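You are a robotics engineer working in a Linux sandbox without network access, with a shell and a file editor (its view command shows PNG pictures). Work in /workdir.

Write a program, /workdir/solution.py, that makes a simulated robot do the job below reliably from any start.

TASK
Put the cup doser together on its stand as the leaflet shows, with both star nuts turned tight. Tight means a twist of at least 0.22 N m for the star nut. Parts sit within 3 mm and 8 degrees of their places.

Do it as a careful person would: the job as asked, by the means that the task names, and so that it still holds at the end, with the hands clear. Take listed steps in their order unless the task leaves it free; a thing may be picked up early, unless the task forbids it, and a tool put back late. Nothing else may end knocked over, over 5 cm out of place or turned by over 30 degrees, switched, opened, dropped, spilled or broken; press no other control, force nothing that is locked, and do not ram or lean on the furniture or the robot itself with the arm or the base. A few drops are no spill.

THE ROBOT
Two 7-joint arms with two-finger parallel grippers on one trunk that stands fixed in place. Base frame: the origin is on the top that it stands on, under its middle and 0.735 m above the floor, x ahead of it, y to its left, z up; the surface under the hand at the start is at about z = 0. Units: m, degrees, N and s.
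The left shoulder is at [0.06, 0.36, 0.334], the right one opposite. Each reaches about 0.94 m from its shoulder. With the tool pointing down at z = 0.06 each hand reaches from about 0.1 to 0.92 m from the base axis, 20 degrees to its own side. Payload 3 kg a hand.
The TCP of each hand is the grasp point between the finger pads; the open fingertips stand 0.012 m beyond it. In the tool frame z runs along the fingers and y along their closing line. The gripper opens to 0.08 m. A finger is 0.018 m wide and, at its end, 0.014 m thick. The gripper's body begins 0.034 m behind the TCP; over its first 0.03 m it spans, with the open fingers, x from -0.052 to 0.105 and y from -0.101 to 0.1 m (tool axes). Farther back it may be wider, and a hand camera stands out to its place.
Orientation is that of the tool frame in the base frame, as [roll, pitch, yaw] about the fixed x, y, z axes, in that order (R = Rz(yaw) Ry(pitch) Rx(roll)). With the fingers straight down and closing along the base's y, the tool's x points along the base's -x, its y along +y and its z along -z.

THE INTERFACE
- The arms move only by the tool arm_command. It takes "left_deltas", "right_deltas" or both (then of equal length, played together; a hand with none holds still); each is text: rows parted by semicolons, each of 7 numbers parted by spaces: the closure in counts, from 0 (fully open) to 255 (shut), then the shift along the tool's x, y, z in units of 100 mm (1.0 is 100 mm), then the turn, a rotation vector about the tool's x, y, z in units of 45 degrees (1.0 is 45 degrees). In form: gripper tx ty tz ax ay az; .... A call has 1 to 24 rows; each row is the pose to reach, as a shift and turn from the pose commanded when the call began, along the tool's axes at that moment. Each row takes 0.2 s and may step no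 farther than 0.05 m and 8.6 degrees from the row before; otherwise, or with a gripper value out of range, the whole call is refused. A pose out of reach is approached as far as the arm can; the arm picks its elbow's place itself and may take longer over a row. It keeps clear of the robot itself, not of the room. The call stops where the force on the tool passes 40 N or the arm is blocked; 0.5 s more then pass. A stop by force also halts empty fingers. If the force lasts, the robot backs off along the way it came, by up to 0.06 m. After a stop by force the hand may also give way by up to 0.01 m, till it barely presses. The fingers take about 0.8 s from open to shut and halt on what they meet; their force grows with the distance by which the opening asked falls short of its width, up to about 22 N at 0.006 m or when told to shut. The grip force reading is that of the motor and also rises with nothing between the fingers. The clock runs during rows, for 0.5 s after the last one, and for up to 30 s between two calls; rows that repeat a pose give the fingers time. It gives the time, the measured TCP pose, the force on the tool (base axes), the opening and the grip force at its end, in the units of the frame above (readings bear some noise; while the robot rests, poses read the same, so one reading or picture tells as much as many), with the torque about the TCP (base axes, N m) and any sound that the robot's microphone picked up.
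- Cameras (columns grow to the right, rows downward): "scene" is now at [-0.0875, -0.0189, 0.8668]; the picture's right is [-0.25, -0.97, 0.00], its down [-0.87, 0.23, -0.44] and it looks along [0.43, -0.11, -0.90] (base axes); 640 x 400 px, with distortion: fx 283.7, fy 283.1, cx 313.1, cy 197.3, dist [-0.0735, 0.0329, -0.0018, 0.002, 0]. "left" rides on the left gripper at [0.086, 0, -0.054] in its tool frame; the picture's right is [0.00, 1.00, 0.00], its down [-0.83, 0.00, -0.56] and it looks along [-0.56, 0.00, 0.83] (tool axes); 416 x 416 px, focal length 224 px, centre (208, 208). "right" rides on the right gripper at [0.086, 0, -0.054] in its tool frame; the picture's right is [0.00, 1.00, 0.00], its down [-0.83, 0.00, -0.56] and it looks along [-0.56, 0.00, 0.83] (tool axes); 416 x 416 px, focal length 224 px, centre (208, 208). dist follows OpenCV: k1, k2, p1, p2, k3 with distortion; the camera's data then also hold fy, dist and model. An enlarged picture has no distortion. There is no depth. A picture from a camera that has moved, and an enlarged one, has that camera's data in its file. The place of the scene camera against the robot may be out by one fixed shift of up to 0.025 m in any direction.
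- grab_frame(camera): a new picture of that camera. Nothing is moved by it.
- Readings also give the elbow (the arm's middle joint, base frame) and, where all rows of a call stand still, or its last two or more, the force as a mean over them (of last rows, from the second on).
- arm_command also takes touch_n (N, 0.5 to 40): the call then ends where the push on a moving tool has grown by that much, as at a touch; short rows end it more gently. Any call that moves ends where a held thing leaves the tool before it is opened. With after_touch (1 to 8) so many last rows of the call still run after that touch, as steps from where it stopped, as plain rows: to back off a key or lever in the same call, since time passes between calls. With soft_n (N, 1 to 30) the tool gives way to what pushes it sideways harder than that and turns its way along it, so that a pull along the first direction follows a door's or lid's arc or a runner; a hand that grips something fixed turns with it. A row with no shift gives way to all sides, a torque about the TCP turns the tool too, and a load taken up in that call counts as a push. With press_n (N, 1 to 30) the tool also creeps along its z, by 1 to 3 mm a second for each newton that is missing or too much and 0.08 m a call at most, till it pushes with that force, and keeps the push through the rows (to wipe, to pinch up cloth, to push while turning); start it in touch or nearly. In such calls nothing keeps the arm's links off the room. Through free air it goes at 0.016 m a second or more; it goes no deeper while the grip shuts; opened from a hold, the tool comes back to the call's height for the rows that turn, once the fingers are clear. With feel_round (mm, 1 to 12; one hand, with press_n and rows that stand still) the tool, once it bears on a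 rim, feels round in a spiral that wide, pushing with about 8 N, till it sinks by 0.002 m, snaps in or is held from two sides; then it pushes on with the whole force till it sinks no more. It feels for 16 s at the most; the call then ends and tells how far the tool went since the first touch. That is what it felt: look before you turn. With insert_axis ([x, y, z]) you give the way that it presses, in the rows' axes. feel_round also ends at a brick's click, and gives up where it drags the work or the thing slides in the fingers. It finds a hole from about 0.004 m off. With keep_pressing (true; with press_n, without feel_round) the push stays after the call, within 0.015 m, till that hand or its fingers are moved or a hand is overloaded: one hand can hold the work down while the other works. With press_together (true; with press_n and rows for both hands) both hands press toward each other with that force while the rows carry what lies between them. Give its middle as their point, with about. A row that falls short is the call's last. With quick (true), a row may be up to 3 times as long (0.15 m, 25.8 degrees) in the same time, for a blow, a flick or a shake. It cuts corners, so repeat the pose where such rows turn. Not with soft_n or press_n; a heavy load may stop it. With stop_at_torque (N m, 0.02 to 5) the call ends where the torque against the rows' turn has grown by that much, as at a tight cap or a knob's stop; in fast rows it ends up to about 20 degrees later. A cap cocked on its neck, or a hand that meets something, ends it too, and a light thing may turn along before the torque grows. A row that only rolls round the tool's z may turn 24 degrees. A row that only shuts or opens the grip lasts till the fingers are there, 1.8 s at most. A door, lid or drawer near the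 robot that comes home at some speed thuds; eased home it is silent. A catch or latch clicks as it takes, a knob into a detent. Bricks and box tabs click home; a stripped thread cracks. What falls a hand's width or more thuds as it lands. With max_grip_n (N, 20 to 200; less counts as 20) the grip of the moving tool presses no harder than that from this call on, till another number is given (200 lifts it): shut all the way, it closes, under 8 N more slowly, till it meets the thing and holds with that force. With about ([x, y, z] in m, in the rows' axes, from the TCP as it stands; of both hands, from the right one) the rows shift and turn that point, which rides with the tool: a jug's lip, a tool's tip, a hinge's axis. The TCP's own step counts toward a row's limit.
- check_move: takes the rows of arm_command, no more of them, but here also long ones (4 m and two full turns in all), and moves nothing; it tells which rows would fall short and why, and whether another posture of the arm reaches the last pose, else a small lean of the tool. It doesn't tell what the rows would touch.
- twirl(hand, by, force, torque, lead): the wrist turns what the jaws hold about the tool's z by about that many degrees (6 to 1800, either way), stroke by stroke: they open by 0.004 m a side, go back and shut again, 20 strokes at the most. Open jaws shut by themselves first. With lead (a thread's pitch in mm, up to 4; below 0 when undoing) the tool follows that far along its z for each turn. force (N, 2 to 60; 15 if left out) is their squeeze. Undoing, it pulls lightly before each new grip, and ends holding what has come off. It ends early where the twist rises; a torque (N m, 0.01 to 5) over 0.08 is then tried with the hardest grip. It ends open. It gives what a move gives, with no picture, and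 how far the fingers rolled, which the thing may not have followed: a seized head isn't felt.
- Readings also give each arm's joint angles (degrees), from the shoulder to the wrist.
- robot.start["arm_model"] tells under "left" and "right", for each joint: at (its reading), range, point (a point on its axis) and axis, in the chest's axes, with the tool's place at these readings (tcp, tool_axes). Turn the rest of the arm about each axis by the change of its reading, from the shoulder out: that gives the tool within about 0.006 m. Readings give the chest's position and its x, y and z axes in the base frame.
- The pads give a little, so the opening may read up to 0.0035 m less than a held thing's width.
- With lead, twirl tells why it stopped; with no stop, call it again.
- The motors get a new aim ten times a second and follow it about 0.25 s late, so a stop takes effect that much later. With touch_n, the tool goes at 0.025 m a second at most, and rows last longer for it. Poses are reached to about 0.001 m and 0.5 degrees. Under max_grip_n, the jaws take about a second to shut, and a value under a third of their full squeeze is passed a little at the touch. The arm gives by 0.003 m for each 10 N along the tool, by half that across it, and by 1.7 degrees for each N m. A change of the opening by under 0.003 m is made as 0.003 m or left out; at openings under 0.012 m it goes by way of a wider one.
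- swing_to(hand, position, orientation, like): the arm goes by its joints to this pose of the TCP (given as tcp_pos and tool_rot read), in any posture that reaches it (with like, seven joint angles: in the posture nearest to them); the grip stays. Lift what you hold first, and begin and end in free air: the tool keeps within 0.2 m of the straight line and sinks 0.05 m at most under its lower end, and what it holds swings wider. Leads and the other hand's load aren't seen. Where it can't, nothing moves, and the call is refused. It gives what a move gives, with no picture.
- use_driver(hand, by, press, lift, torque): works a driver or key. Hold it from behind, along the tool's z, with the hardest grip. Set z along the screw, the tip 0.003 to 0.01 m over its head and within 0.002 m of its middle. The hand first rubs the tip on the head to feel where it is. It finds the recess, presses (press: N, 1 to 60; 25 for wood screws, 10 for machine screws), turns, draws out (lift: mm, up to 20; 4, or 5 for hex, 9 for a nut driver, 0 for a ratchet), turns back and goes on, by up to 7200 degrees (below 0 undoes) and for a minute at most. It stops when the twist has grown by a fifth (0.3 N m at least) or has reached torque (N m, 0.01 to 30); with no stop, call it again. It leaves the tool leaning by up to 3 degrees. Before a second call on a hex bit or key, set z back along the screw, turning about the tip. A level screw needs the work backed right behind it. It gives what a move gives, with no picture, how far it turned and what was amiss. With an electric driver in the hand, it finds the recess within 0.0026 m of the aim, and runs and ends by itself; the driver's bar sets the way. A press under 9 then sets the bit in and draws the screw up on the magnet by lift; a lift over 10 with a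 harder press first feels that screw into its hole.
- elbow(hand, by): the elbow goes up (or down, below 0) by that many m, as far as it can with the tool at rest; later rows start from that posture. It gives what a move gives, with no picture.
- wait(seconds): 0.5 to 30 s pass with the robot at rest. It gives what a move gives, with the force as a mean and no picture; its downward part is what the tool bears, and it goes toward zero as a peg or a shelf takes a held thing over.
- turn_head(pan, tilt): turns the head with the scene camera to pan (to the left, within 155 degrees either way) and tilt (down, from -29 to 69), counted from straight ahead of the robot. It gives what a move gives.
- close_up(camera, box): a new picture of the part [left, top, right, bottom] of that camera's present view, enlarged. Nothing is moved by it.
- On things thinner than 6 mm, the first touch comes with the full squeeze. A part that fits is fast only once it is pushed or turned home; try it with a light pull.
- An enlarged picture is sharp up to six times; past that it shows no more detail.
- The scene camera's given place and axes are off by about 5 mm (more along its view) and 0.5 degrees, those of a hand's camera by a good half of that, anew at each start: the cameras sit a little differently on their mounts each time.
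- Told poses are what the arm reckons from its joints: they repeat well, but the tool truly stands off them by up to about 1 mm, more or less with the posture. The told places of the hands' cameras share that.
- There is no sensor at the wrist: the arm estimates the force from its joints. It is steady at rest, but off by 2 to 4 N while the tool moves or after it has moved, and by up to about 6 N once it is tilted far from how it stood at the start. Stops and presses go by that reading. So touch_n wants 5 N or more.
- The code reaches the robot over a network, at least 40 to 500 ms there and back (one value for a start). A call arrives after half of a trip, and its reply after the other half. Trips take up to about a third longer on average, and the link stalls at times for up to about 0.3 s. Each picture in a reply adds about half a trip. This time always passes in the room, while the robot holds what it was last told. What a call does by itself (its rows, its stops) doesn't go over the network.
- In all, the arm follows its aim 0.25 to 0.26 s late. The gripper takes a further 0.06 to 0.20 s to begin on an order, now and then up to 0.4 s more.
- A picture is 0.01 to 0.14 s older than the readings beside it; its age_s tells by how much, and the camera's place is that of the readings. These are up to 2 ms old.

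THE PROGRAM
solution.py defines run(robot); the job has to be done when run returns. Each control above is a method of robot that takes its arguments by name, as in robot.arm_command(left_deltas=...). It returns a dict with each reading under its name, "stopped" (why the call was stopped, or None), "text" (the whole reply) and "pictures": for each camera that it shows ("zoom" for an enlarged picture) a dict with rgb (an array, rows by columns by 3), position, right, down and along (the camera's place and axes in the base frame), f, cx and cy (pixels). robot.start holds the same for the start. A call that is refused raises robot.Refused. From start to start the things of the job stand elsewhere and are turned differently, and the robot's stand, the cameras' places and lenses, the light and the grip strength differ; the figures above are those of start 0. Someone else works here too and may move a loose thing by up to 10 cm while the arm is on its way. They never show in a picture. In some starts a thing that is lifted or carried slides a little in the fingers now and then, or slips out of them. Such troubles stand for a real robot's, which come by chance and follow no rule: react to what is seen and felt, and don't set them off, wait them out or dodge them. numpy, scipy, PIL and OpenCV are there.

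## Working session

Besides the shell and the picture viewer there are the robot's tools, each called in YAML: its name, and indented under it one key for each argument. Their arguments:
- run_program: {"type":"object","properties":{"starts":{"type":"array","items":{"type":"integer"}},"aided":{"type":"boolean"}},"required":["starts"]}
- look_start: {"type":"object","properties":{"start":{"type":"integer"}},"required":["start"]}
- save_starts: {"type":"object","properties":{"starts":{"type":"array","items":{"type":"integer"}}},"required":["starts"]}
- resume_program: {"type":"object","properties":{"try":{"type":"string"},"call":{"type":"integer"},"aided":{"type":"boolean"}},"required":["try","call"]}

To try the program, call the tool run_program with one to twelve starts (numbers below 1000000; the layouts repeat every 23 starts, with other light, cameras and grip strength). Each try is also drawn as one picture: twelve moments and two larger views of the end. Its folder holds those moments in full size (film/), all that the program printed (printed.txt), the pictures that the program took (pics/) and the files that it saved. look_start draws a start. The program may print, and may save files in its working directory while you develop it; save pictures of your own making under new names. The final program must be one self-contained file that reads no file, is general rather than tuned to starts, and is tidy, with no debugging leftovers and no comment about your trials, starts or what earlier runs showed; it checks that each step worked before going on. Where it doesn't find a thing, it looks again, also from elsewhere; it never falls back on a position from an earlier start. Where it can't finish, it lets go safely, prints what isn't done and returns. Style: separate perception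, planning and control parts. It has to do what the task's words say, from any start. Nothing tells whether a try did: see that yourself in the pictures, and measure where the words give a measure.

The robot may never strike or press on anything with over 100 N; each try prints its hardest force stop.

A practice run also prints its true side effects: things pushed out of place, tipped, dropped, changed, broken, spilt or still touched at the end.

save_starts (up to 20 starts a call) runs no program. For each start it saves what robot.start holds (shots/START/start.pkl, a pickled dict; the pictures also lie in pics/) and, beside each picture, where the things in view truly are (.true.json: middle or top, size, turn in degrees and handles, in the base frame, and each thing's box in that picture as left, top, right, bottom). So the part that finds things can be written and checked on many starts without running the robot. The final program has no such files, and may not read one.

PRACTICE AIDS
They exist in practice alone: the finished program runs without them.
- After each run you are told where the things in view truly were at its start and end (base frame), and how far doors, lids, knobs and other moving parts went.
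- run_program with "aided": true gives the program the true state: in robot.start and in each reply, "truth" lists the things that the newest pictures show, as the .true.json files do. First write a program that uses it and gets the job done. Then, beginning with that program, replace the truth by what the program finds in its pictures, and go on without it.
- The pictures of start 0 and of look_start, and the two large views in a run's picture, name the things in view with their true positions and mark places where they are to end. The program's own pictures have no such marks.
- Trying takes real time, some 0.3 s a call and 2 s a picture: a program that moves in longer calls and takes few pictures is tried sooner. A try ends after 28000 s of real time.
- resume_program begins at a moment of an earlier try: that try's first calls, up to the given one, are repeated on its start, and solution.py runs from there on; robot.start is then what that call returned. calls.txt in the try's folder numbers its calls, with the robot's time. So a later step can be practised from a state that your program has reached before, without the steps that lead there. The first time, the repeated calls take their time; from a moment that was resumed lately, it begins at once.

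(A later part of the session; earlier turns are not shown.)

```bash
cd /workdir && wc -l src/*.py && cat src/p1_geometry.py
```

```text
   97 src/dev_tail.py
  363 src/p1_geometry.py
  335 src/p2_perception.py
  287 src/p3_planning.py
  165 src/p4_control.py
  478 src/p5_task.py
 1725 total
"""Assembles the cup doser on its stand, in the order of the leaflet.

Sections: geometry (poses and measured shapes), perception (edge models matched to
pictures), planning (reach and clearance), control (the arms) and the job itself.
Lengths are in metres and angles in degrees, except that shapes are given in millimetres.
"""
import functools
import itertools
from dataclasses import dataclass

import cv2
import numpy as np
from scipy.optimize import least_squares
from scipy.spatial import cKDTree
from scipy.spatial.transform import Rotation

MM = 0.001


# --------------------------------------------------------------------------------------
# Geometry
# --------------------------------------------------------------------------------------

def make_pose(position=(0, 0, 0), rotation=np.eye(3)):
    pose = np.eye(4)
    pose[:3, :3], pose[:3, 3] = rotation, position
    return pose


def shift(x=0.0, y=0.0, z=0.0):
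    return make_pose((x, y, z))


def spin(rotation_vector):
    return Rotation.from_rotvec(rotation_vector, degrees=True).as_matrix()


def turn(x=0.0, y=0.0, z=0.0):
    return make_pose(rotation=spin([x, y, z]))


def rotation_vector(pose):
    return Rotation.from_matrix(pose[:3, :3]).as_rotvec(degrees=True)


def inverse(pose):
    return make_pose(-pose[:3, :3].T @ pose[:3, 3], pose[:3, :3].T)


def apply(pose, points):
    return np.asarray(points) @ pose[:3, :3].T + pose[:3, 3]


def heading(pose):
    return np.degrees(np.arctan2(pose[1, 0], pose[0, 0]))


def lean(pose):
    """Angle between a pose's z axis and the vertical."""
    return np.degrees(np.arccos(np.clip(pose[2, 2], -1, 1)))


def apart(a, b):
    """Distance and angle between two poses."""
    return np.linalg.norm(a[:3, 3] - b[:3, 3]), np.linalg.norm(rotation_vector(inverse(a) @ b))


def between(a, b, step, angle):
    """Evenly spaced poses after a, up to and including b."""
    distance, degrees = apart(a, b)
    count = int(np.ceil(max(distance / step, degrees / angle, 1e-6)))
    axis = rotation_vector(inverse(a) @ b)
    return [make_pose(a[:3, 3] + (b[:3, 3] - a[:3, 3]) * s, a[:3, :3] @ spin(axis * s))
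            for s in np.arange(1, count + 1) / count]


def unit(degrees):
    angle = np.radians(degrees)
    return np.stack([np.cos(angle), np.sin(angle)], -1)


def at_height(points, z):
    return np.c_[points, np.broadcast_to(z, len(points))]


def slab_span(start, direction, half):
    """Where lines enter and leave the slab |s| < half."""
    direction = np.where(np.abs(direction) < 1e-9, 1e-9, direction)
    a, b = (-half - start) / direction, (half - start) / direction
    return np.minimum(a, b), np.maximum(a, b)


class Circle:
    def __init__(self, radius, centre=(0, 0)):
        self.radius, self.centre = radius * MM, np.array(centre) * MM

    def loop(self, spacing):
        """Points along the outline and its directions there."""
        angles = np.linspace(0, 360, max(10, int(2 * np.pi * self.radius / spacing)), endpoint=False)
        return self.centre + self.radius * unit(angles), unit(angles + 90)

    def extremes(self, eye):
        """The places of the upright edges that are seen from an eye."""
        offset = eye[:2] - self.centre
        if np.hypot(*offset) <= self.radius:
            return np.zeros((0, 2))
        spread = np.arccos(self.radius / np.hypot(*offset)) * np.array([1, -1])
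        return self.centre + self.radius * unit(np.degrees(np.arctan2(offset[1], offset[0]) + spread))

    def span(self, start, direction, grow):
        start = start - self.centre
        a, b = (direction ** 2).sum(1) + 1e-14, (start * direction).sum(1)
        root = np.sqrt(np.maximum(b * b - a * ((start ** 2).sum(1) - (self.radius + grow) ** 2), 0))
        return (-b - root) / a, (-b + root) / a

    def distance(self, points):
        return np.hypot(points[:, 0] - self.centre[0], points[:, 1] - self.centre[1]) - self.radius


class Polygon:
    """A convex outline with pairs of parallel sides; the first pair faces along x."""

    def __init__(self, widths, centre=(0, 0)):
        self.halves, self.centre = np.array(widths) * MM / 2, np.array(centre) * MM
        sides = unit(np.arange(2 * len(widths)) * 180 / len(widths))
        self.normals, halves = sides[:len(widths)], np.tile(self.halves, 2)
        self.corners = self.centre + [np.linalg.solve(sides[[i - 1, i]], halves[[i - 1, i]])
                                      for i in range(len(sides))]

    def loop(self, spacing):
        points, directions = [], []
        for a, b in zip(self.corners, np.roll(self.corners, -1, 0)):
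            count = max(2, int(np.hypot(*(b - a)) / spacing))
            points.append(a + np.outer((np.arange(count) + 0.5) / count, b - a))
            directions.append(np.tile((b - a) / np.hypot(*(b - a)), (count, 1)))
        return np.vstack(points), np.vstack(directions)

    def extremes(self, eye):
        return self.corners

    def span(self, start, direction, grow):
        enter, leave = slab_span((start - self.centre) @ self.normals.T, direction @ self.normals.T,
                                 self.halves + grow)
        return enter.max(1), leave.min(1)

    def distance(self, points):
        return (np.abs((points[:, :2] - self.centre) @ self.normals.T) - self.halves).max(1)


def rectangle(x0, x1, y0, y1):
    return Polygon((abs(x1 - x0), abs(y1 - y0)), ((x0 + x1) / 2, (y0 + y1) / 2))


def hexagon(width):
    return Polygon((width,) * 3)


def star(radius, depth, z):
    """Edge points and directions of a six-lobed outline with a lobe along x."""
    angles = np.arange(0, 360, 5.0)
    points = unit(angles) * (radius + depth * np.cos(np.radians(6 * angles)))[:, None] * MM
    directions = np.roll(points, -1, 0) - np.roll(points, 1, 0)
    return at_height(points, z * MM), at_height(directions / np.hypot(*directions.T)[:, None], 0)


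class Block:
    """An upright prism with holes through it. `edges` names those that show in pictures."""

    def __init__(self, outline, bottom, top, holes=(), edges='top bottom sides', spacing=1.5):
        self.outline, self.holes, self.edges = outline, holes, edges
        self.bottom, self.top, self.spacing = bottom * MM, top * MM, spacing * MM

    def loops(self):
        for outline in (self.outline, *self.holes):
            points, directions = outline.loop(self.spacing)
            for name, z in (('top', self.top), ('bottom', self.bottom)):
                if name in self.edges:
                    yield at_height(points, z), at_height(directions, 0)

    def sides(self, eye):
        heights = np.arange(self.bottom + self.spacing, self.top - self.spacing / 2, self.spacing)
        for place in self.outline.extremes(eye) if 'sides' in self.edges else ():
            yield at_height(np.tile(place, (len(heights), 1)), heights), np.tile([0, 0, 1.0], (len(heights), 1))

    def hides(self, points, sight, grow):
        enter, leave = slab_span(points[:, 2] - (self.top + self.bottom) / 2, sight[:, 2],
                                 (self.top - self.bottom) / 2 + grow)
        near, far = self.outline.span(points[:, :2], sight[:, :2], grow)
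        enter, leave = np.maximum(np.maximum(enter, near), 0), np.minimum(np.minimum(leave, far), 1)
        hidden = enter < leave
        for hole in self.holes if hidden.any() else ():
            near, far = hole.span(points[:, :2], sight[:, :2], -grow)
            hidden &= (near > enter) | (far < leave)
        return hidden

    def distance(self, points):
        return np.maximum(self.outline.distance(points),
                          np.maximum(points[:, 2] - self.top, self.bottom - points[:, 2]))

    def surface(self):
        spacing = max(4 * MM, 1.5 * self.spacing)
        rim = np.vstack([self.outline.loop(spacing)[0], getattr(self.outline, 'corners', np.zeros((0, 2)))])
        levels = np.linspace(self.bottom, self.top, int((self.top - self.bottom) / (1.5 * spacing)) + 2)
        face = np.array(list(itertools.product(*(np.arange(a, b, 1.5 * spacing)
                                                 for a, b in zip(rim.min(0), rim.max(0))))))
        return np.vstack([at_height(rim, z) for z in levels]
                         + [at_height(face[self.outline.distance(face) < 0], self.top)])


class Shape:
    """A rigid body made of blocks, with the edges by which it is recognised."""

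    def __init__(self, *blocks, loops=()):
        self.blocks = blocks
        self.loops = [loop for block in blocks for loop in block.loops()] + list(loops)
        self.surface = np.vstack([block.surface for block in blocks])
        self.low, self.high = self.surface.min(0), self.surface.max(0)
        self.middle, self.height = (self.low + self.high) / 2, self.high[2]
        self.radius = np.linalg.norm(self.surface - self.middle, axis=1).max()

    def edges(self, eye):
        lines = self.loops + [side for block in self.blocks for side in block.sides(eye)]
        return np.vstack([points for points, _ in lines]), np.vstack([along for _, along in lines])

    def hides(self, points, eye, grow):
        """Which of the points this shape, thickened by `grow`, hides from the eye."""
        return np.any([block.hides(points, eye - points, grow) for block in self.blocks], axis=0)

    def distance(self, points, limit):
        """How near the points come to this shape (below zero: inside it), up to `limit`."""
        points = points[np.all((points > self.low - limit) & (points < self.high + limit), axis=1)]
        return min(block.distance(points[(points[:, 2] > block.bottom - limit) & (points[:, 2] < block.top + limit)])
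                   .min(initial=limit) for block in self.blocks)


def tube(inner, outer, bottom, top, **options):
    return Block(Circle(outer), bottom, top, [Circle(inner)], **options)


def box(x0, x1, y0, y1, bottom, top, edges='', **options):
    return Block(rectangle(x0, x1, y0, y1), bottom, top, edges=edges, **options)


def disc(hole_radius, hub_radius):
    holes = [Circle(hole_radius, HOLE_CIRCLE / MM * unit(60 * i)) for i in range(6)]
    return Shape(Block(Circle(77.7), 0, 6, holes, edges='top', spacing=3),
                 Block(Circle(hub_radius), 6, 26, [hexagon(24.3)], edges='top sides', spacing=2))


@functools.lru_cache(maxsize=64)
def hand_shape(opening):
    """The gripper with its camera, in the tool frame."""
    half = opening / MM / 2
    fingers = [box(-wide, wide, side * (half + inner), side * (half + outer), back, front)
               for side in (1, -1)
               for wide, inner, outer, back, front in ((9, 0, 14.5, -6, 12), (10, 6, 21, -14, -6),
                                                       (10.5, 11, 26.5, -34, -14))]
    return Shape(*fingers, box(-22, 22, -103, 103, -118, -34, spacing=8), box(-53, -22, -17, 17, -81, -43),
                 box(69, 106, -14, 14, -83, -46), box(22, 69, -8, 8, -98, -70),
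                 Block(Circle(47), -290, -95, edges='', spacing=12),
                 box(-35, 35, 0, 90, -162, -118, spacing=12))


HOLE_CIRCLE = 55 * MM
POST = 112 * MM

# The stand's origin is under the shaft, and its x axis points at the post.
STAND = Shape(box(-95, 144.5, -99, 88, 0, 12, edges='top', spacing=4),
              Block(Circle(79.8), 12, 16, edges='top', spacing=3),
              Block(hexagon(24), 16, 87.5, spacing=2), Block(hexagon(19), 87.5, 91, edges='top'),
              Block(Circle(3.9), 91, 107, edges='sides'),
              Block(Polygon((14, 14), (112, 0)), 12, 100, spacing=2),
              Block(Polygon((10, 10), (112, 0)), 100, 103, edges='top'),
              Block(Circle(3.9, (112, 0)), 103, 119, edges='sides'))

# The leaflet's origin is the middle of its lower edge; its z axis is the printed side.
LEAFLET = Shape(box(0, 305, -210, 210, -4, 0, edges='top', spacing=6))
LEAFLET_SLOPE = turn(y=-63.5)
LEAFLET_PROP = Shape(*(box(0.5 * z, 190 - 0.3 * z, -210, 210, z - 25, z, spacing=10) for z in range(25, 226, 25)))

TRUNK = Shape(Block(Circle(48), 0, 92, edges='', spacing=4), box(-108, 71, -30, 30, 90, 110, spacing=3),
              *(Block(Circle(22, (-0.13 * (z - 110), 0)), z, z + 60, edges='', spacing=6) for z in range(110, 660, 60)),
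              *(block for y in (-360, 360) for block in (
                  Block(Circle(80, (60, y)), 0, 420, edges='', spacing=6),
                  box(-95, 72, y - 100, y + 100, 0, 25, spacing=6), box(-95, 60, y - 80, y + 80, 25, 135, spacing=8))))


@dataclass(frozen=True, eq=False)
class Kind:
    """A kind of part. Its origin is the middle of its underside, as it is fitted."""
    name: str
    shape: Shape
    colour: str
    share: float          # the least share of its area that shows this colour
    symmetry: int = 1     # how many turns about z look alike; 0 for a round part
    width: float = 0.0    # across the place where it is gripped
    overlap: float = 0.0  # how far the fingertips reach down past its top
    reversible: bool = False


RING = Kind('thrust ring', Shape(tube(14.5, 21.7, 0, 10)), 'brass', 0.08, 0, 44 * MM, 8 * MM, True)
SLEEVE = Kind('post sleeve', Shape(tube(10.25, 14.8, 0, 71, spacing=2)), 'dark', 0.05, 0, 30 * MM, 13 * MM, True)
CUP_DISC = Kind('cup disc', disc(15.3, 20.2), 'pale', 0.3, 6, 41 * MM, 11 * MM)
CUP = Kind('dosing cup', Shape(tube(13.7, 15, 0, 38.5), tube(15, 18.4, 14.5, 17)), 'dark', 0.2, 0, 30 * MM, 12 * MM)
SPACER = Kind('dose spacer', Shape(tube(14.5, 20.8, 0, 14)), 'orange', 0.1, 0, 42 * MM, 9 * MM, True)
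LINER_DISC = Kind('liner disc', disc(12.3, 20.7), 'pale', 0.3, 6, 42 * MM, 13 * MM)
LINER = Kind('cup liner', Shape(tube(10, 12, 1, 30, edges='bottom sides'),
                                Block(Circle(16.9), 30, 40, [Circle(13)], edges='top sides'),
                                tube(10, 16.9, 30, 31, edges='bottom')), 'blue', 0.4, 0, 34 * MM, 8 * MM)
SCRAPER = Kind('scraper', Shape(Block(Polygon((29.7, 29.7)), 0, 20, [Polygon((14.7, 14.7))]),
                                box(-78, -15, -7, 7, 11, 20, edges='top bottom sides', spacing=2.5),
                                box(-76, -33, -3, 3, 0, 11)), 'red', 0.45, 1, 30 * MM, 13 * MM)
NUT = Kind('star nut', Shape(Block(Circle(15), 0, 10, edges='bottom'), Block(Circle(16.5), 10, 21, edges=''),
                             loops=[star(16.3, 1.5, 22), star(17.9, 1.55, 20.5)]), 'grey', 0.6, 6, 36 * MM, 9 * MM)
KINDS = (RING, SLEEVE, CUP_DISC, CUP, SPACER, LINER_DISC, LINER, SCRAPER, NUT)


@dataclass(frozen=True, eq=False)
class Seat:
    """Where a part belongs: on the stand, or on the disc that `on` names."""
    kind: Kind
    pose: np.ndarray
    depth: float          # how far the part slides on its shaft or in its hole
    on: Kind = None


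def holes(kind, on, z, depth):
    return [Seat(kind, shift(*HOLE_CIRCLE * unit(60 * i), z), depth, on) for i in range(6)]


# The leaflet's steps 2 to 9.
SEATS = [Seat(SLEEVE, shift(POST, 0, 12 * MM), 91 * MM), Seat(RING, shift(z=16 * MM), 75 * MM),
         Seat(CUP_DISC, shift(z=26 * MM), 65 * MM),
         *holes(CUP, CUP_DISC, -8.5 * MM, 14.5 * MM),
         Seat(SPACER, shift(z=52 * MM), 39 * MM),
         Seat(LINER_DISC, shift(z=66 * MM), 25 * MM),
         *holes(LINER, LINER_DISC, -24 * MM, 30 * MM),
         Seat(SCRAPER, shift(POST, 0, 83 * MM), 20 * MM),
         Seat(NUT, shift(z=92 * MM), 15 * MM), Seat(NUT, shift(POST, 0, 103 * MM), 16 * MM)]


@dataclass(eq=False)
class Body:
    """A shape at a pose; `kind` is given for the doser's parts."""
    shape: Shape
    pose: np.ndarray
    kind: Kind = None

    @property
    def middle(self):
        return apply(self.pose, self.shape.middle)

    @property
    def surface(self):
        return apply(self.pose, self.shape.surface)

    def moved(self, pose):
        return Body(self.shape, pose, self.kind)


def part_at(kind, pose):
    return Body(kind.shape, pose, kind)
```

```bash
cd /workdir && cat src/p2_perception.py
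```

```text
# --------------------------------------------------------------------------------------
# Perception
# --------------------------------------------------------------------------------------

class Picture:
    """A picture without distortion, with its camera's pose in the base frame."""

    def __init__(self, rgb, pose, focal, centre):
        self.rgb, self.pose, self.focal, self.centre = rgb, pose, focal, np.array(centre)
        self.size = np.array(rgb.shape[1::-1])
        self.smooth = cv2.GaussianBlur(rgb.astype(np.float32), (0, 0), 0.8)
        dx, dy = (cv2.Sobel(self.smooth, cv2.CV_32F, *order, scale=1 / 8) for order in ((1, 0), (0, 1)))
        energy = (dx * dx + dy * dy).sum(2)
        self.noise = max(1.0, 1.5 * np.sqrt(np.median(energy)))
        # Edge direction as a doubled angle, so that the sign of the contrast does not matter.
        self.field = (((dx * dx - dy * dy).sum(2) + 2j * (dx * dy).sum(2))
                      / (energy + (2.5 * self.noise) ** 2)).astype(np.complex64)

    @classmethod
    def from_reply(cls, data, mount=np.eye(4)):
        axes = Rotation.from_matrix(np.c_[data['right'], data['down'], data['along']]).as_matrix()
        return cls(np.asarray(data['rgb']), make_pose(data['position'], axes) @ mount, data['f'],
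                   (data['cx'] - 0.5, data['cy'] - 0.5))

    @property
    def eye(self):
        return self.pose[:3, 3]

    def seen_from(self, pose):
        return Picture(self.rgb, pose, self.focal, self.centre)

    def reduced(self, point, pixel):
        """This picture, made coarser if a pixel covers less than `pixel` at the point."""
        scale = self.pixel_size(point) / pixel
        if scale > 0.8:
            return self
        rgb = cv2.resize(self.rgb, None, fx=scale, fy=scale, interpolation=cv2.INTER_AREA)
        return Picture(rgb, self.pose, self.focal * scale, (self.centre + 0.5) * scale - 0.5)

    def pixel_size(self, point):
        return max((point - self.eye) @ self.pose[:3, 2], 0.02) / self.focal

    def project(self, points):
        local = apply(inverse(self.pose), points)
        return self.centre + self.focal * local[..., :2] / np.maximum(local[..., 2:], 1e-3)

    def contains(self, pixels, border=2):
        return np.all((pixels > border) & (pixels < self.size - 1 - border), axis=-1)

    def on_plane(self, pixel, z):
        """Where a pixel's ray meets a level plane."""
        ray = self.pose[:3, :3] @ np.r_[(pixel - self.centre) / self.focal, 1]
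        return self.eye + ray * (z - self.eye[2]) / min(ray[2], -1e-3)

    def normals(self, points, directions):
        along = self.project(points + 0.1 * MM * directions) - self.project(points)
        return np.c_[along[:, 1], -along[:, 0]] / (np.hypot(*along.T)[:, None] + 1e-12)

    def unhidden(self, points, bodies, grow=0.5 * MM):
        free = self.contains(self.project(points))
        for body in bodies:
            if free.any():
                local = inverse(body.pose)
                free[free] = ~body.shape.hides(apply(local, points[free]), apply(local, self.eye), grow)
        return free

    def edges(self, body, others=()):
        """The edge points of a body that show, their directions, and their share of all that face the camera."""
        eye = apply(inverse(body.pose), self.eye)
        points, directions = body.shape.edges(eye)
        facing = ~body.shape.hides(points, eye, -0.3 * MM)
        points, directions = apply(body.pose, points[facing]), directions[facing] @ body.pose[:3, :3].T
        free = self.unhidden(points, others)
        return points[free], directions[free], free.mean()

    def masks(self):
        """For each colour, how well each pixel has it. Glare may be brass or orange."""
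        hue, saturation, value = cv2.split(cv2.cvtColor(self.smooth / 255, cv2.COLOR_RGB2HSV))
        green = (hue > 80) & (hue < 185) & (saturation > 0.12) & (value > 0.15)
        level, tint = (np.median(value[green]), np.median(saturation[green])) if green.mean() > 0.02 else (0.5, 0.25)
        strong = (saturation > 0.4) & (value > 0.12)
        dark = (value < 0.62 * level) & ~(strong & ~green)
        glare = 0.4 * ((value > 0.97) & (saturation < 0.45) & ~green)
        masks = {'red': strong & ((hue < 12) | (hue > 340)), 'blue': (saturation > 0.3) & (hue > 195) & (hue < 250),
                 'orange': np.maximum(strong & (hue >= 10) & (hue < 35), glare),
                 'brass': np.maximum(strong & (hue >= 33) & (hue < 75), glare),
                 'dark': dark, 'grey': dark | (saturation < 0.65 * tint),
                 'pale': (saturation < 0.25) & (value > 0.6 * level) & ~(green & (value < 1.2 * level))}
        return {colour: mask.astype(np.float32) for colour, mask in masks.items()}

    def silhouette(self, body):
        region = np.zeros(self.rgb.shape[:2], np.uint8)
        for block in body.shape.blocks:
            pixels = np.clip(self.project(apply(body.pose, block.surface)), -4000, 4000)
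            cv2.fillConvexPoly(region, cv2.convexHull(np.round(pixels).astype(np.int32)), 1)
        return region > 0

    def colour_share(self, body):
        """How much of the area that a part covers has its colour."""
        region = self.silhouette(body)
        return self.masks[body.kind.colour][region].mean() if region.any() else 0.0


def sample(image, pixels):
    pixels = pixels.astype(np.float32)
    return cv2.remap(image, pixels[..., 0], pixels[..., 1], cv2.INTER_LINEAR, borderMode=cv2.BORDER_REPLICATE)


def edge_offsets(picture, pixels, normals, reach):
    """Offsets and strengths of the colour steps that lie across each edge point, within `reach` pixels."""
    steps = np.arange(-reach - 1, reach + 1.01, 0.5)
    across = pixels[:, None] + normals[:, None] * steps[:, None]
    along = np.c_[-normals[:, 1], normals[:, 0]][:, None]
    rows = [sample(picture.smooth, across + k * along) for k in (-1, 0, 1)]
    profile = sum(rows) / 3
    slope = np.linalg.norm(profile[:, 2:] - profile[:, :-2], axis=2)
    drift = np.linalg.norm(rows[2] - rows[0], axis=2)[:, 2:-2] / 2
    before, here, after = slope[:, :-2], slope[:, 1:-1], slope[:, 2:]
    peak = (here >= before) & (here > after) & (here > 1.2 * picture.noise) & (drift < 0.6 * here)
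    offsets = steps[2:-2] + 0.25 * (before - after) / np.minimum(before - 2 * here + after, -1e-6)
    return np.where(peak, offsets, 0), peak * here ** 2 / (here ** 2 + (3 * picture.noise) ** 2)


@dataclass
class Match:
    picture: Picture
    body: Body
    support: float    # how well the picture's edges bear out the model's, from 0 to 1
    shown: float      # the share of the model's edges that is in view

    def colour(self):
        return self.picture.colour_share(self.body)

    @property
    def sure(self):
        return self.support > 0.72 - 0.3 * self.shown and self.shown > 0.3 and self.colour > self.body.kind.share

    @property
    def merit(self):
        return self.support * min(1, 0.4 + self.shown) + 0.3 * min(self.colour, 0.5)


@dataclass
class Play:
    """How far a pose may be from the one expected: along and about the given axes, at a pivot."""
    along: tuple
    about: tuple
    axes: np.ndarray = None
    pivot: np.ndarray = None


def fit(picture, body, play, others=(), expected=None, reach=2 * MM):
    """Moves a body, within its play about the expected pose, until its edges lie on the picture's."""
    expected = body.pose if expected is None else expected
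    axes = np.eye(3) if play.axes is None else play.axes
    pivot = apply(inverse(expected), apply(expected, body.shape.middle) if play.pivot is None else play.pivot)
    # The last unknown is the model's scale, as blur makes outlines look a little larger or smaller.
    stiffness = 1 / np.r_[play.along, play.about, 0.1 * MM / body.shape.radius] ** 2
    pixel = picture.pixel_size(body.middle)
    tolerance, noise = max(0.9, 0.35 * MM / pixel), max(1.0, 0.4 * MM / pixel)
    pose, scale, support, shown = body.pose, 0.0, 0.0, 0.0
    for width in (max(2.5, reach / pixel), max(2.5, reach / pixel / 2), max(2, 2 * tolerance)):
        points, directions, shown = picture.edges(body.moved(pose), others)
        if len(points) < 12:
            return Match(picture, body.moved(pose), 0.0, 0.0)
        local, normals = apply(inverse(pose), points) - pivot, picture.normals(points, directions)
        origin = picture.project(apply(pose, pivot + local * (1 + scale)))
        offsets, strengths = edge_offsets(picture, origin, normals, width)
        for window in np.geomspace(width, max(tolerance, width / 3), 4):
            centre = apply(pose, pivot)
            arms = local @ pose[:3, :3].T * (1 + scale)
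            pixels = picture.project(centre + arms)
            gaps = offsets - ((pixels - origin) * normals).sum(1)[:, None]
            weights = strengths / (1 + (gaps / window) ** 2) ** 2
            nearest = np.arange(len(gaps)), weights.argmax(1)
            gaps, weights = gaps[nearest], weights[nearest]
            depth = (centre + arms - picture.eye) @ picture.pose[:3, 2]
            gradient = (np.c_[picture.focal * normals, -((pixels - picture.centre) * normals).sum(1)]
                        @ picture.pose[:3, :3].T / depth[:, None])
            jacobian = np.c_[gradient @ axes, np.radians(np.cross(arms, gradient)) @ axes, (gradient * arms).sum(1)]
            error = np.r_[(centre - apply(expected, pivot)) @ axes, rotation_vector(pose @ inverse(expected)) @ axes, scale]
            weighted = jacobian.T * weights / noise ** 2
            step = np.linalg.solve(weighted @ jacobian + np.diag(stiffness), weighted @ gaps - stiffness * error)
            pose = make_pose(centre + axes @ step[:3], spin(axes @ step[3:6])) @ shift(*-centre) @ pose
            scale += step[6]
        support = (strengths * np.exp(-0.5 * ((offsets - (jacobian @ step + ((pixels - origin) * normals).sum(1))[:, None])
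                                              / tolerance) ** 2)).max(1).mean()
    return Match(picture, body.moved(pose), support, shown)


def sweep(picture, body, reach, others=()):
    """Slides a body's edges over the picture by up to `reach` pixels; gives the score of each shift."""
    points, directions, _ = picture.edges(body, others)
    scores = np.zeros((2 * reach + 1,) * 2, np.float32)
    if len(points) < 12:
        return scores
    chosen = np.linspace(0, len(points) - 1, min(len(points), 110)).astype(int)
    points, normals = points[chosen], picture.normals(points[chosen], directions[chosen])
    field = np.pad(picture.field, reach)
    for (u, v), wanted in zip(np.round(picture.project(points)).astype(int), (normals @ [1, -1j]) ** 2):
        scores += (field[v:v + 2 * reach + 1, u:u + 2 * reach + 1] * np.complex64(wanted)).real
    return scores / len(points)


def best_shifts(picture, body, reach, least, others=()):
    """The level shifts of a body at which its edges match best, as (score, body) pairs."""
    scores = sweep(picture, body, reach, others)
    peaks = np.argwhere((scores >= cv2.dilate(scores, np.ones((9, 9)))) & (scores > least))
    middle = body.middle
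    return [(scores[v, u], body.moved(shift(*picture.on_plane(picture.project(middle) + (u - reach, v - reach), middle[2])
                                            - middle) @ body.pose)) for v, u in peaks]


ON_TABLE = Play((0.02, 0.02, 1.5 * MM), (0.3, 0.3, 20))


def headings(kind, step):
    return np.arange(0, 360 / kind.symmetry, step) if kind.symmetry else [0.0]


def upright_poses(kind):
    return [turn(z=angle) for angle in headings(kind, np.degrees(3.5 * MM / kind.shape.radius))]


def anywhere(place, slack):
    return np.hypot(place[0] - 0.1, max(abs(place[1]) - 0.36, 0)) < 0.9 + slack and place[0] > -0.15 - slack


def search(picture, kind, rests, wanted=anywhere, others=(), cell=0.07, play=ON_TABLE):
    """Looks all over a picture for a kind of thing in any of its rest poses, at places that are `wanted`."""
    reach = max(8, int(cell * picture.focal))
    colour = cv2.integral(picture.masks[kind.colour])
    found = []
    for pixel in itertools.product(*(np.arange(reach, size + reach, 2 * reach) for size in picture.size)):
        pixel = np.minimum(pixel, picture.size - reach)
        place = picture.on_plane(pixel, apply(rests[0], kind.shape.middle)[2])
        extent = kind.shape.radius / picture.pixel_size(place)
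        (u0, v0), (u1, v1) = np.clip([pixel - reach - extent / 2, pixel + reach + extent / 2], 0, picture.size).astype(int)
        coloured = colour[v1, u1] - colour[v0, u1] - colour[v1, u0] + colour[v0, u0]
        if coloured < 0.08 * extent ** 2 or not wanted(place, 1.5 * cell * np.linalg.norm(place - picture.eye)):
            continue
        for rest in rests:
            middle = apply(rest, kind.shape.middle)
            body = part_at(kind, shift(*picture.on_plane(pixel, middle[2]) - middle) @ rest)
            found += best_shifts(picture, body, reach, 0.27)
    matches, tried = [], []
    for _, body in sorted(found, key=lambda pair: -pair[0]):
        crowded = sum(np.linalg.norm(body.middle - middle) < kind.shape.radius / 2 for middle in tried) >= 3
        if not crowded and wanted(body.middle, 0) and picture.colour_share(body) > 0.7 * kind.share:
            tried.append(body.middle)
            matches.append(fit(picture, body, play, others))
    return [match for match in matches if match.sure]


def overlap(a, b):
    """Whether two bodies claim the same room."""
    distance = np.linalg.norm(a.middle - b.middle)
    if distance > a.shape.radius + b.shape.radius:
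        return False
    return distance < min(a.shape.radius, b.shape.radius) / 2 or any(
        one.shape.distance(apply(inverse(one.pose), np.vstack([other.surface, other.middle])), 0) < -3 * MM
        for one, other in ((a, b), (b, a)))


def explained(match, body):
    """Whether a match claims the room of a body, or much of the same part of the picture."""
    if np.linalg.norm(match.body.middle - body.middle) > 0.1 + body.shape.radius:
        return False
    return overlap(match.body, body) or match.picture.silhouette(body)[match.picture.silhouette(match.body)].mean() > 0.4


def best_apart(matches, taken=()):
    """Keeps, of the matches that exclude each other, the one that is best borne out."""
    kept = []
    for match in sorted(matches, key=lambda match: -match.merit):
        if not (any(overlap(match.body, body) for body in taken) or any(explained(match, other.body) for other in kept)):
            kept.append(match)
    return kept


def find_parts(pictures, others, kinds=KINDS, wanted=anywhere, rests=upright_poses):
    return best_apart([match for picture in pictures for kind in kinds
                       for match in search(picture, kind, rests(kind), wanted, others)], others)


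def locate(picture, body, play, others=(), reach=0.015):
    """Finds a body that is expected within `reach` of its pose."""
    coarse = picture.reduced(body.middle, 0.6 * MM)
    shifts = best_shifts(coarse, body, int(reach / coarse.pixel_size(body.middle)) + 1, 0.15, others)
    starts = [body] + [start for _, start in sorted(shifts, key=lambda pair: -pair[0])[:3]
                       if np.linalg.norm(start.middle - body.middle) > 1.5 * MM]
    return max((fit(picture, start, play, others) for start in starts), key=lambda match: match.support)


def find_stand(overview):
    """Finds the stand by its round pad, then by the whole of it."""
    pads = best_apart(search(overview, Kind('pad', Shape(STAND.blocks[1]), 'pale', 0.4), [np.eye(4)]))
    matches = []
    for pad in pads[:6]:
        turned = [Body(STAND, shift(*pad.body.pose[:3, 3]) @ turn(z=angle)) for angle in range(0, 360, 3)]
        best = max(turned, key=lambda body: sweep(overview, body, 1).max())
        matches.append(fit(overview, best, Play((0.02, 0.02, 0.01), (0.3, 0.3, 20))))
    return max((match for match in matches if match.support > 0.45), key=lambda match: match.support, default=None)


def find_leaflets(overview):
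    rests = [turn(z=angle) @ LEAFLET_SLOPE for angle in range(-40, 41, 4)]
    matches = search(overview, Kind('leaflet', LEAFLET, 'pale', 0.7), rests, play=Play((0.05, 0.05, 0.005), (1, 1, 20)))
    return [match.body for match in best_apart(matches) if match.support > 0.5]


def calibrate(views, stand):
    """From matches of the stand seen from several sides: how the camera sits on its mount, and the stand's pose."""
    samples = []
    for view in views:
        points, directions, _ = view.picture.edges(view.body)
        samples.append((view.picture, apply(inverse(view.body.pose), points), view.picture.project(points),
                        view.picture.normals(points, directions)))

    def unpack(x):
        return (make_pose(x[:3] * MM, spin(x[3:6])),
                make_pose(stand.pose[:3, 3] * (1, 1, 0) + x[6:9] * MM, spin(x[9:12]) @ spin([0, 0, heading(stand.pose)])))

    def residuals(x):
        mount, pose = unpack(x)
        gaps = [((picture.project(apply(picture.pose @ inverse(picture.pose @ mount) @ pose, points)) - pixels)
                 * normals).sum(1) for picture, points, pixels, normals in samples]
        return np.concatenate(gaps + [x / (3, 3, 4, 0.4, 0.4, 0.4, 50, 50, 0.05, 0.03, 0.03, 20)])

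    mount, pose = unpack(least_squares(residuals, np.zeros(12)).x)
    return mount, stand.moved(pose)
```

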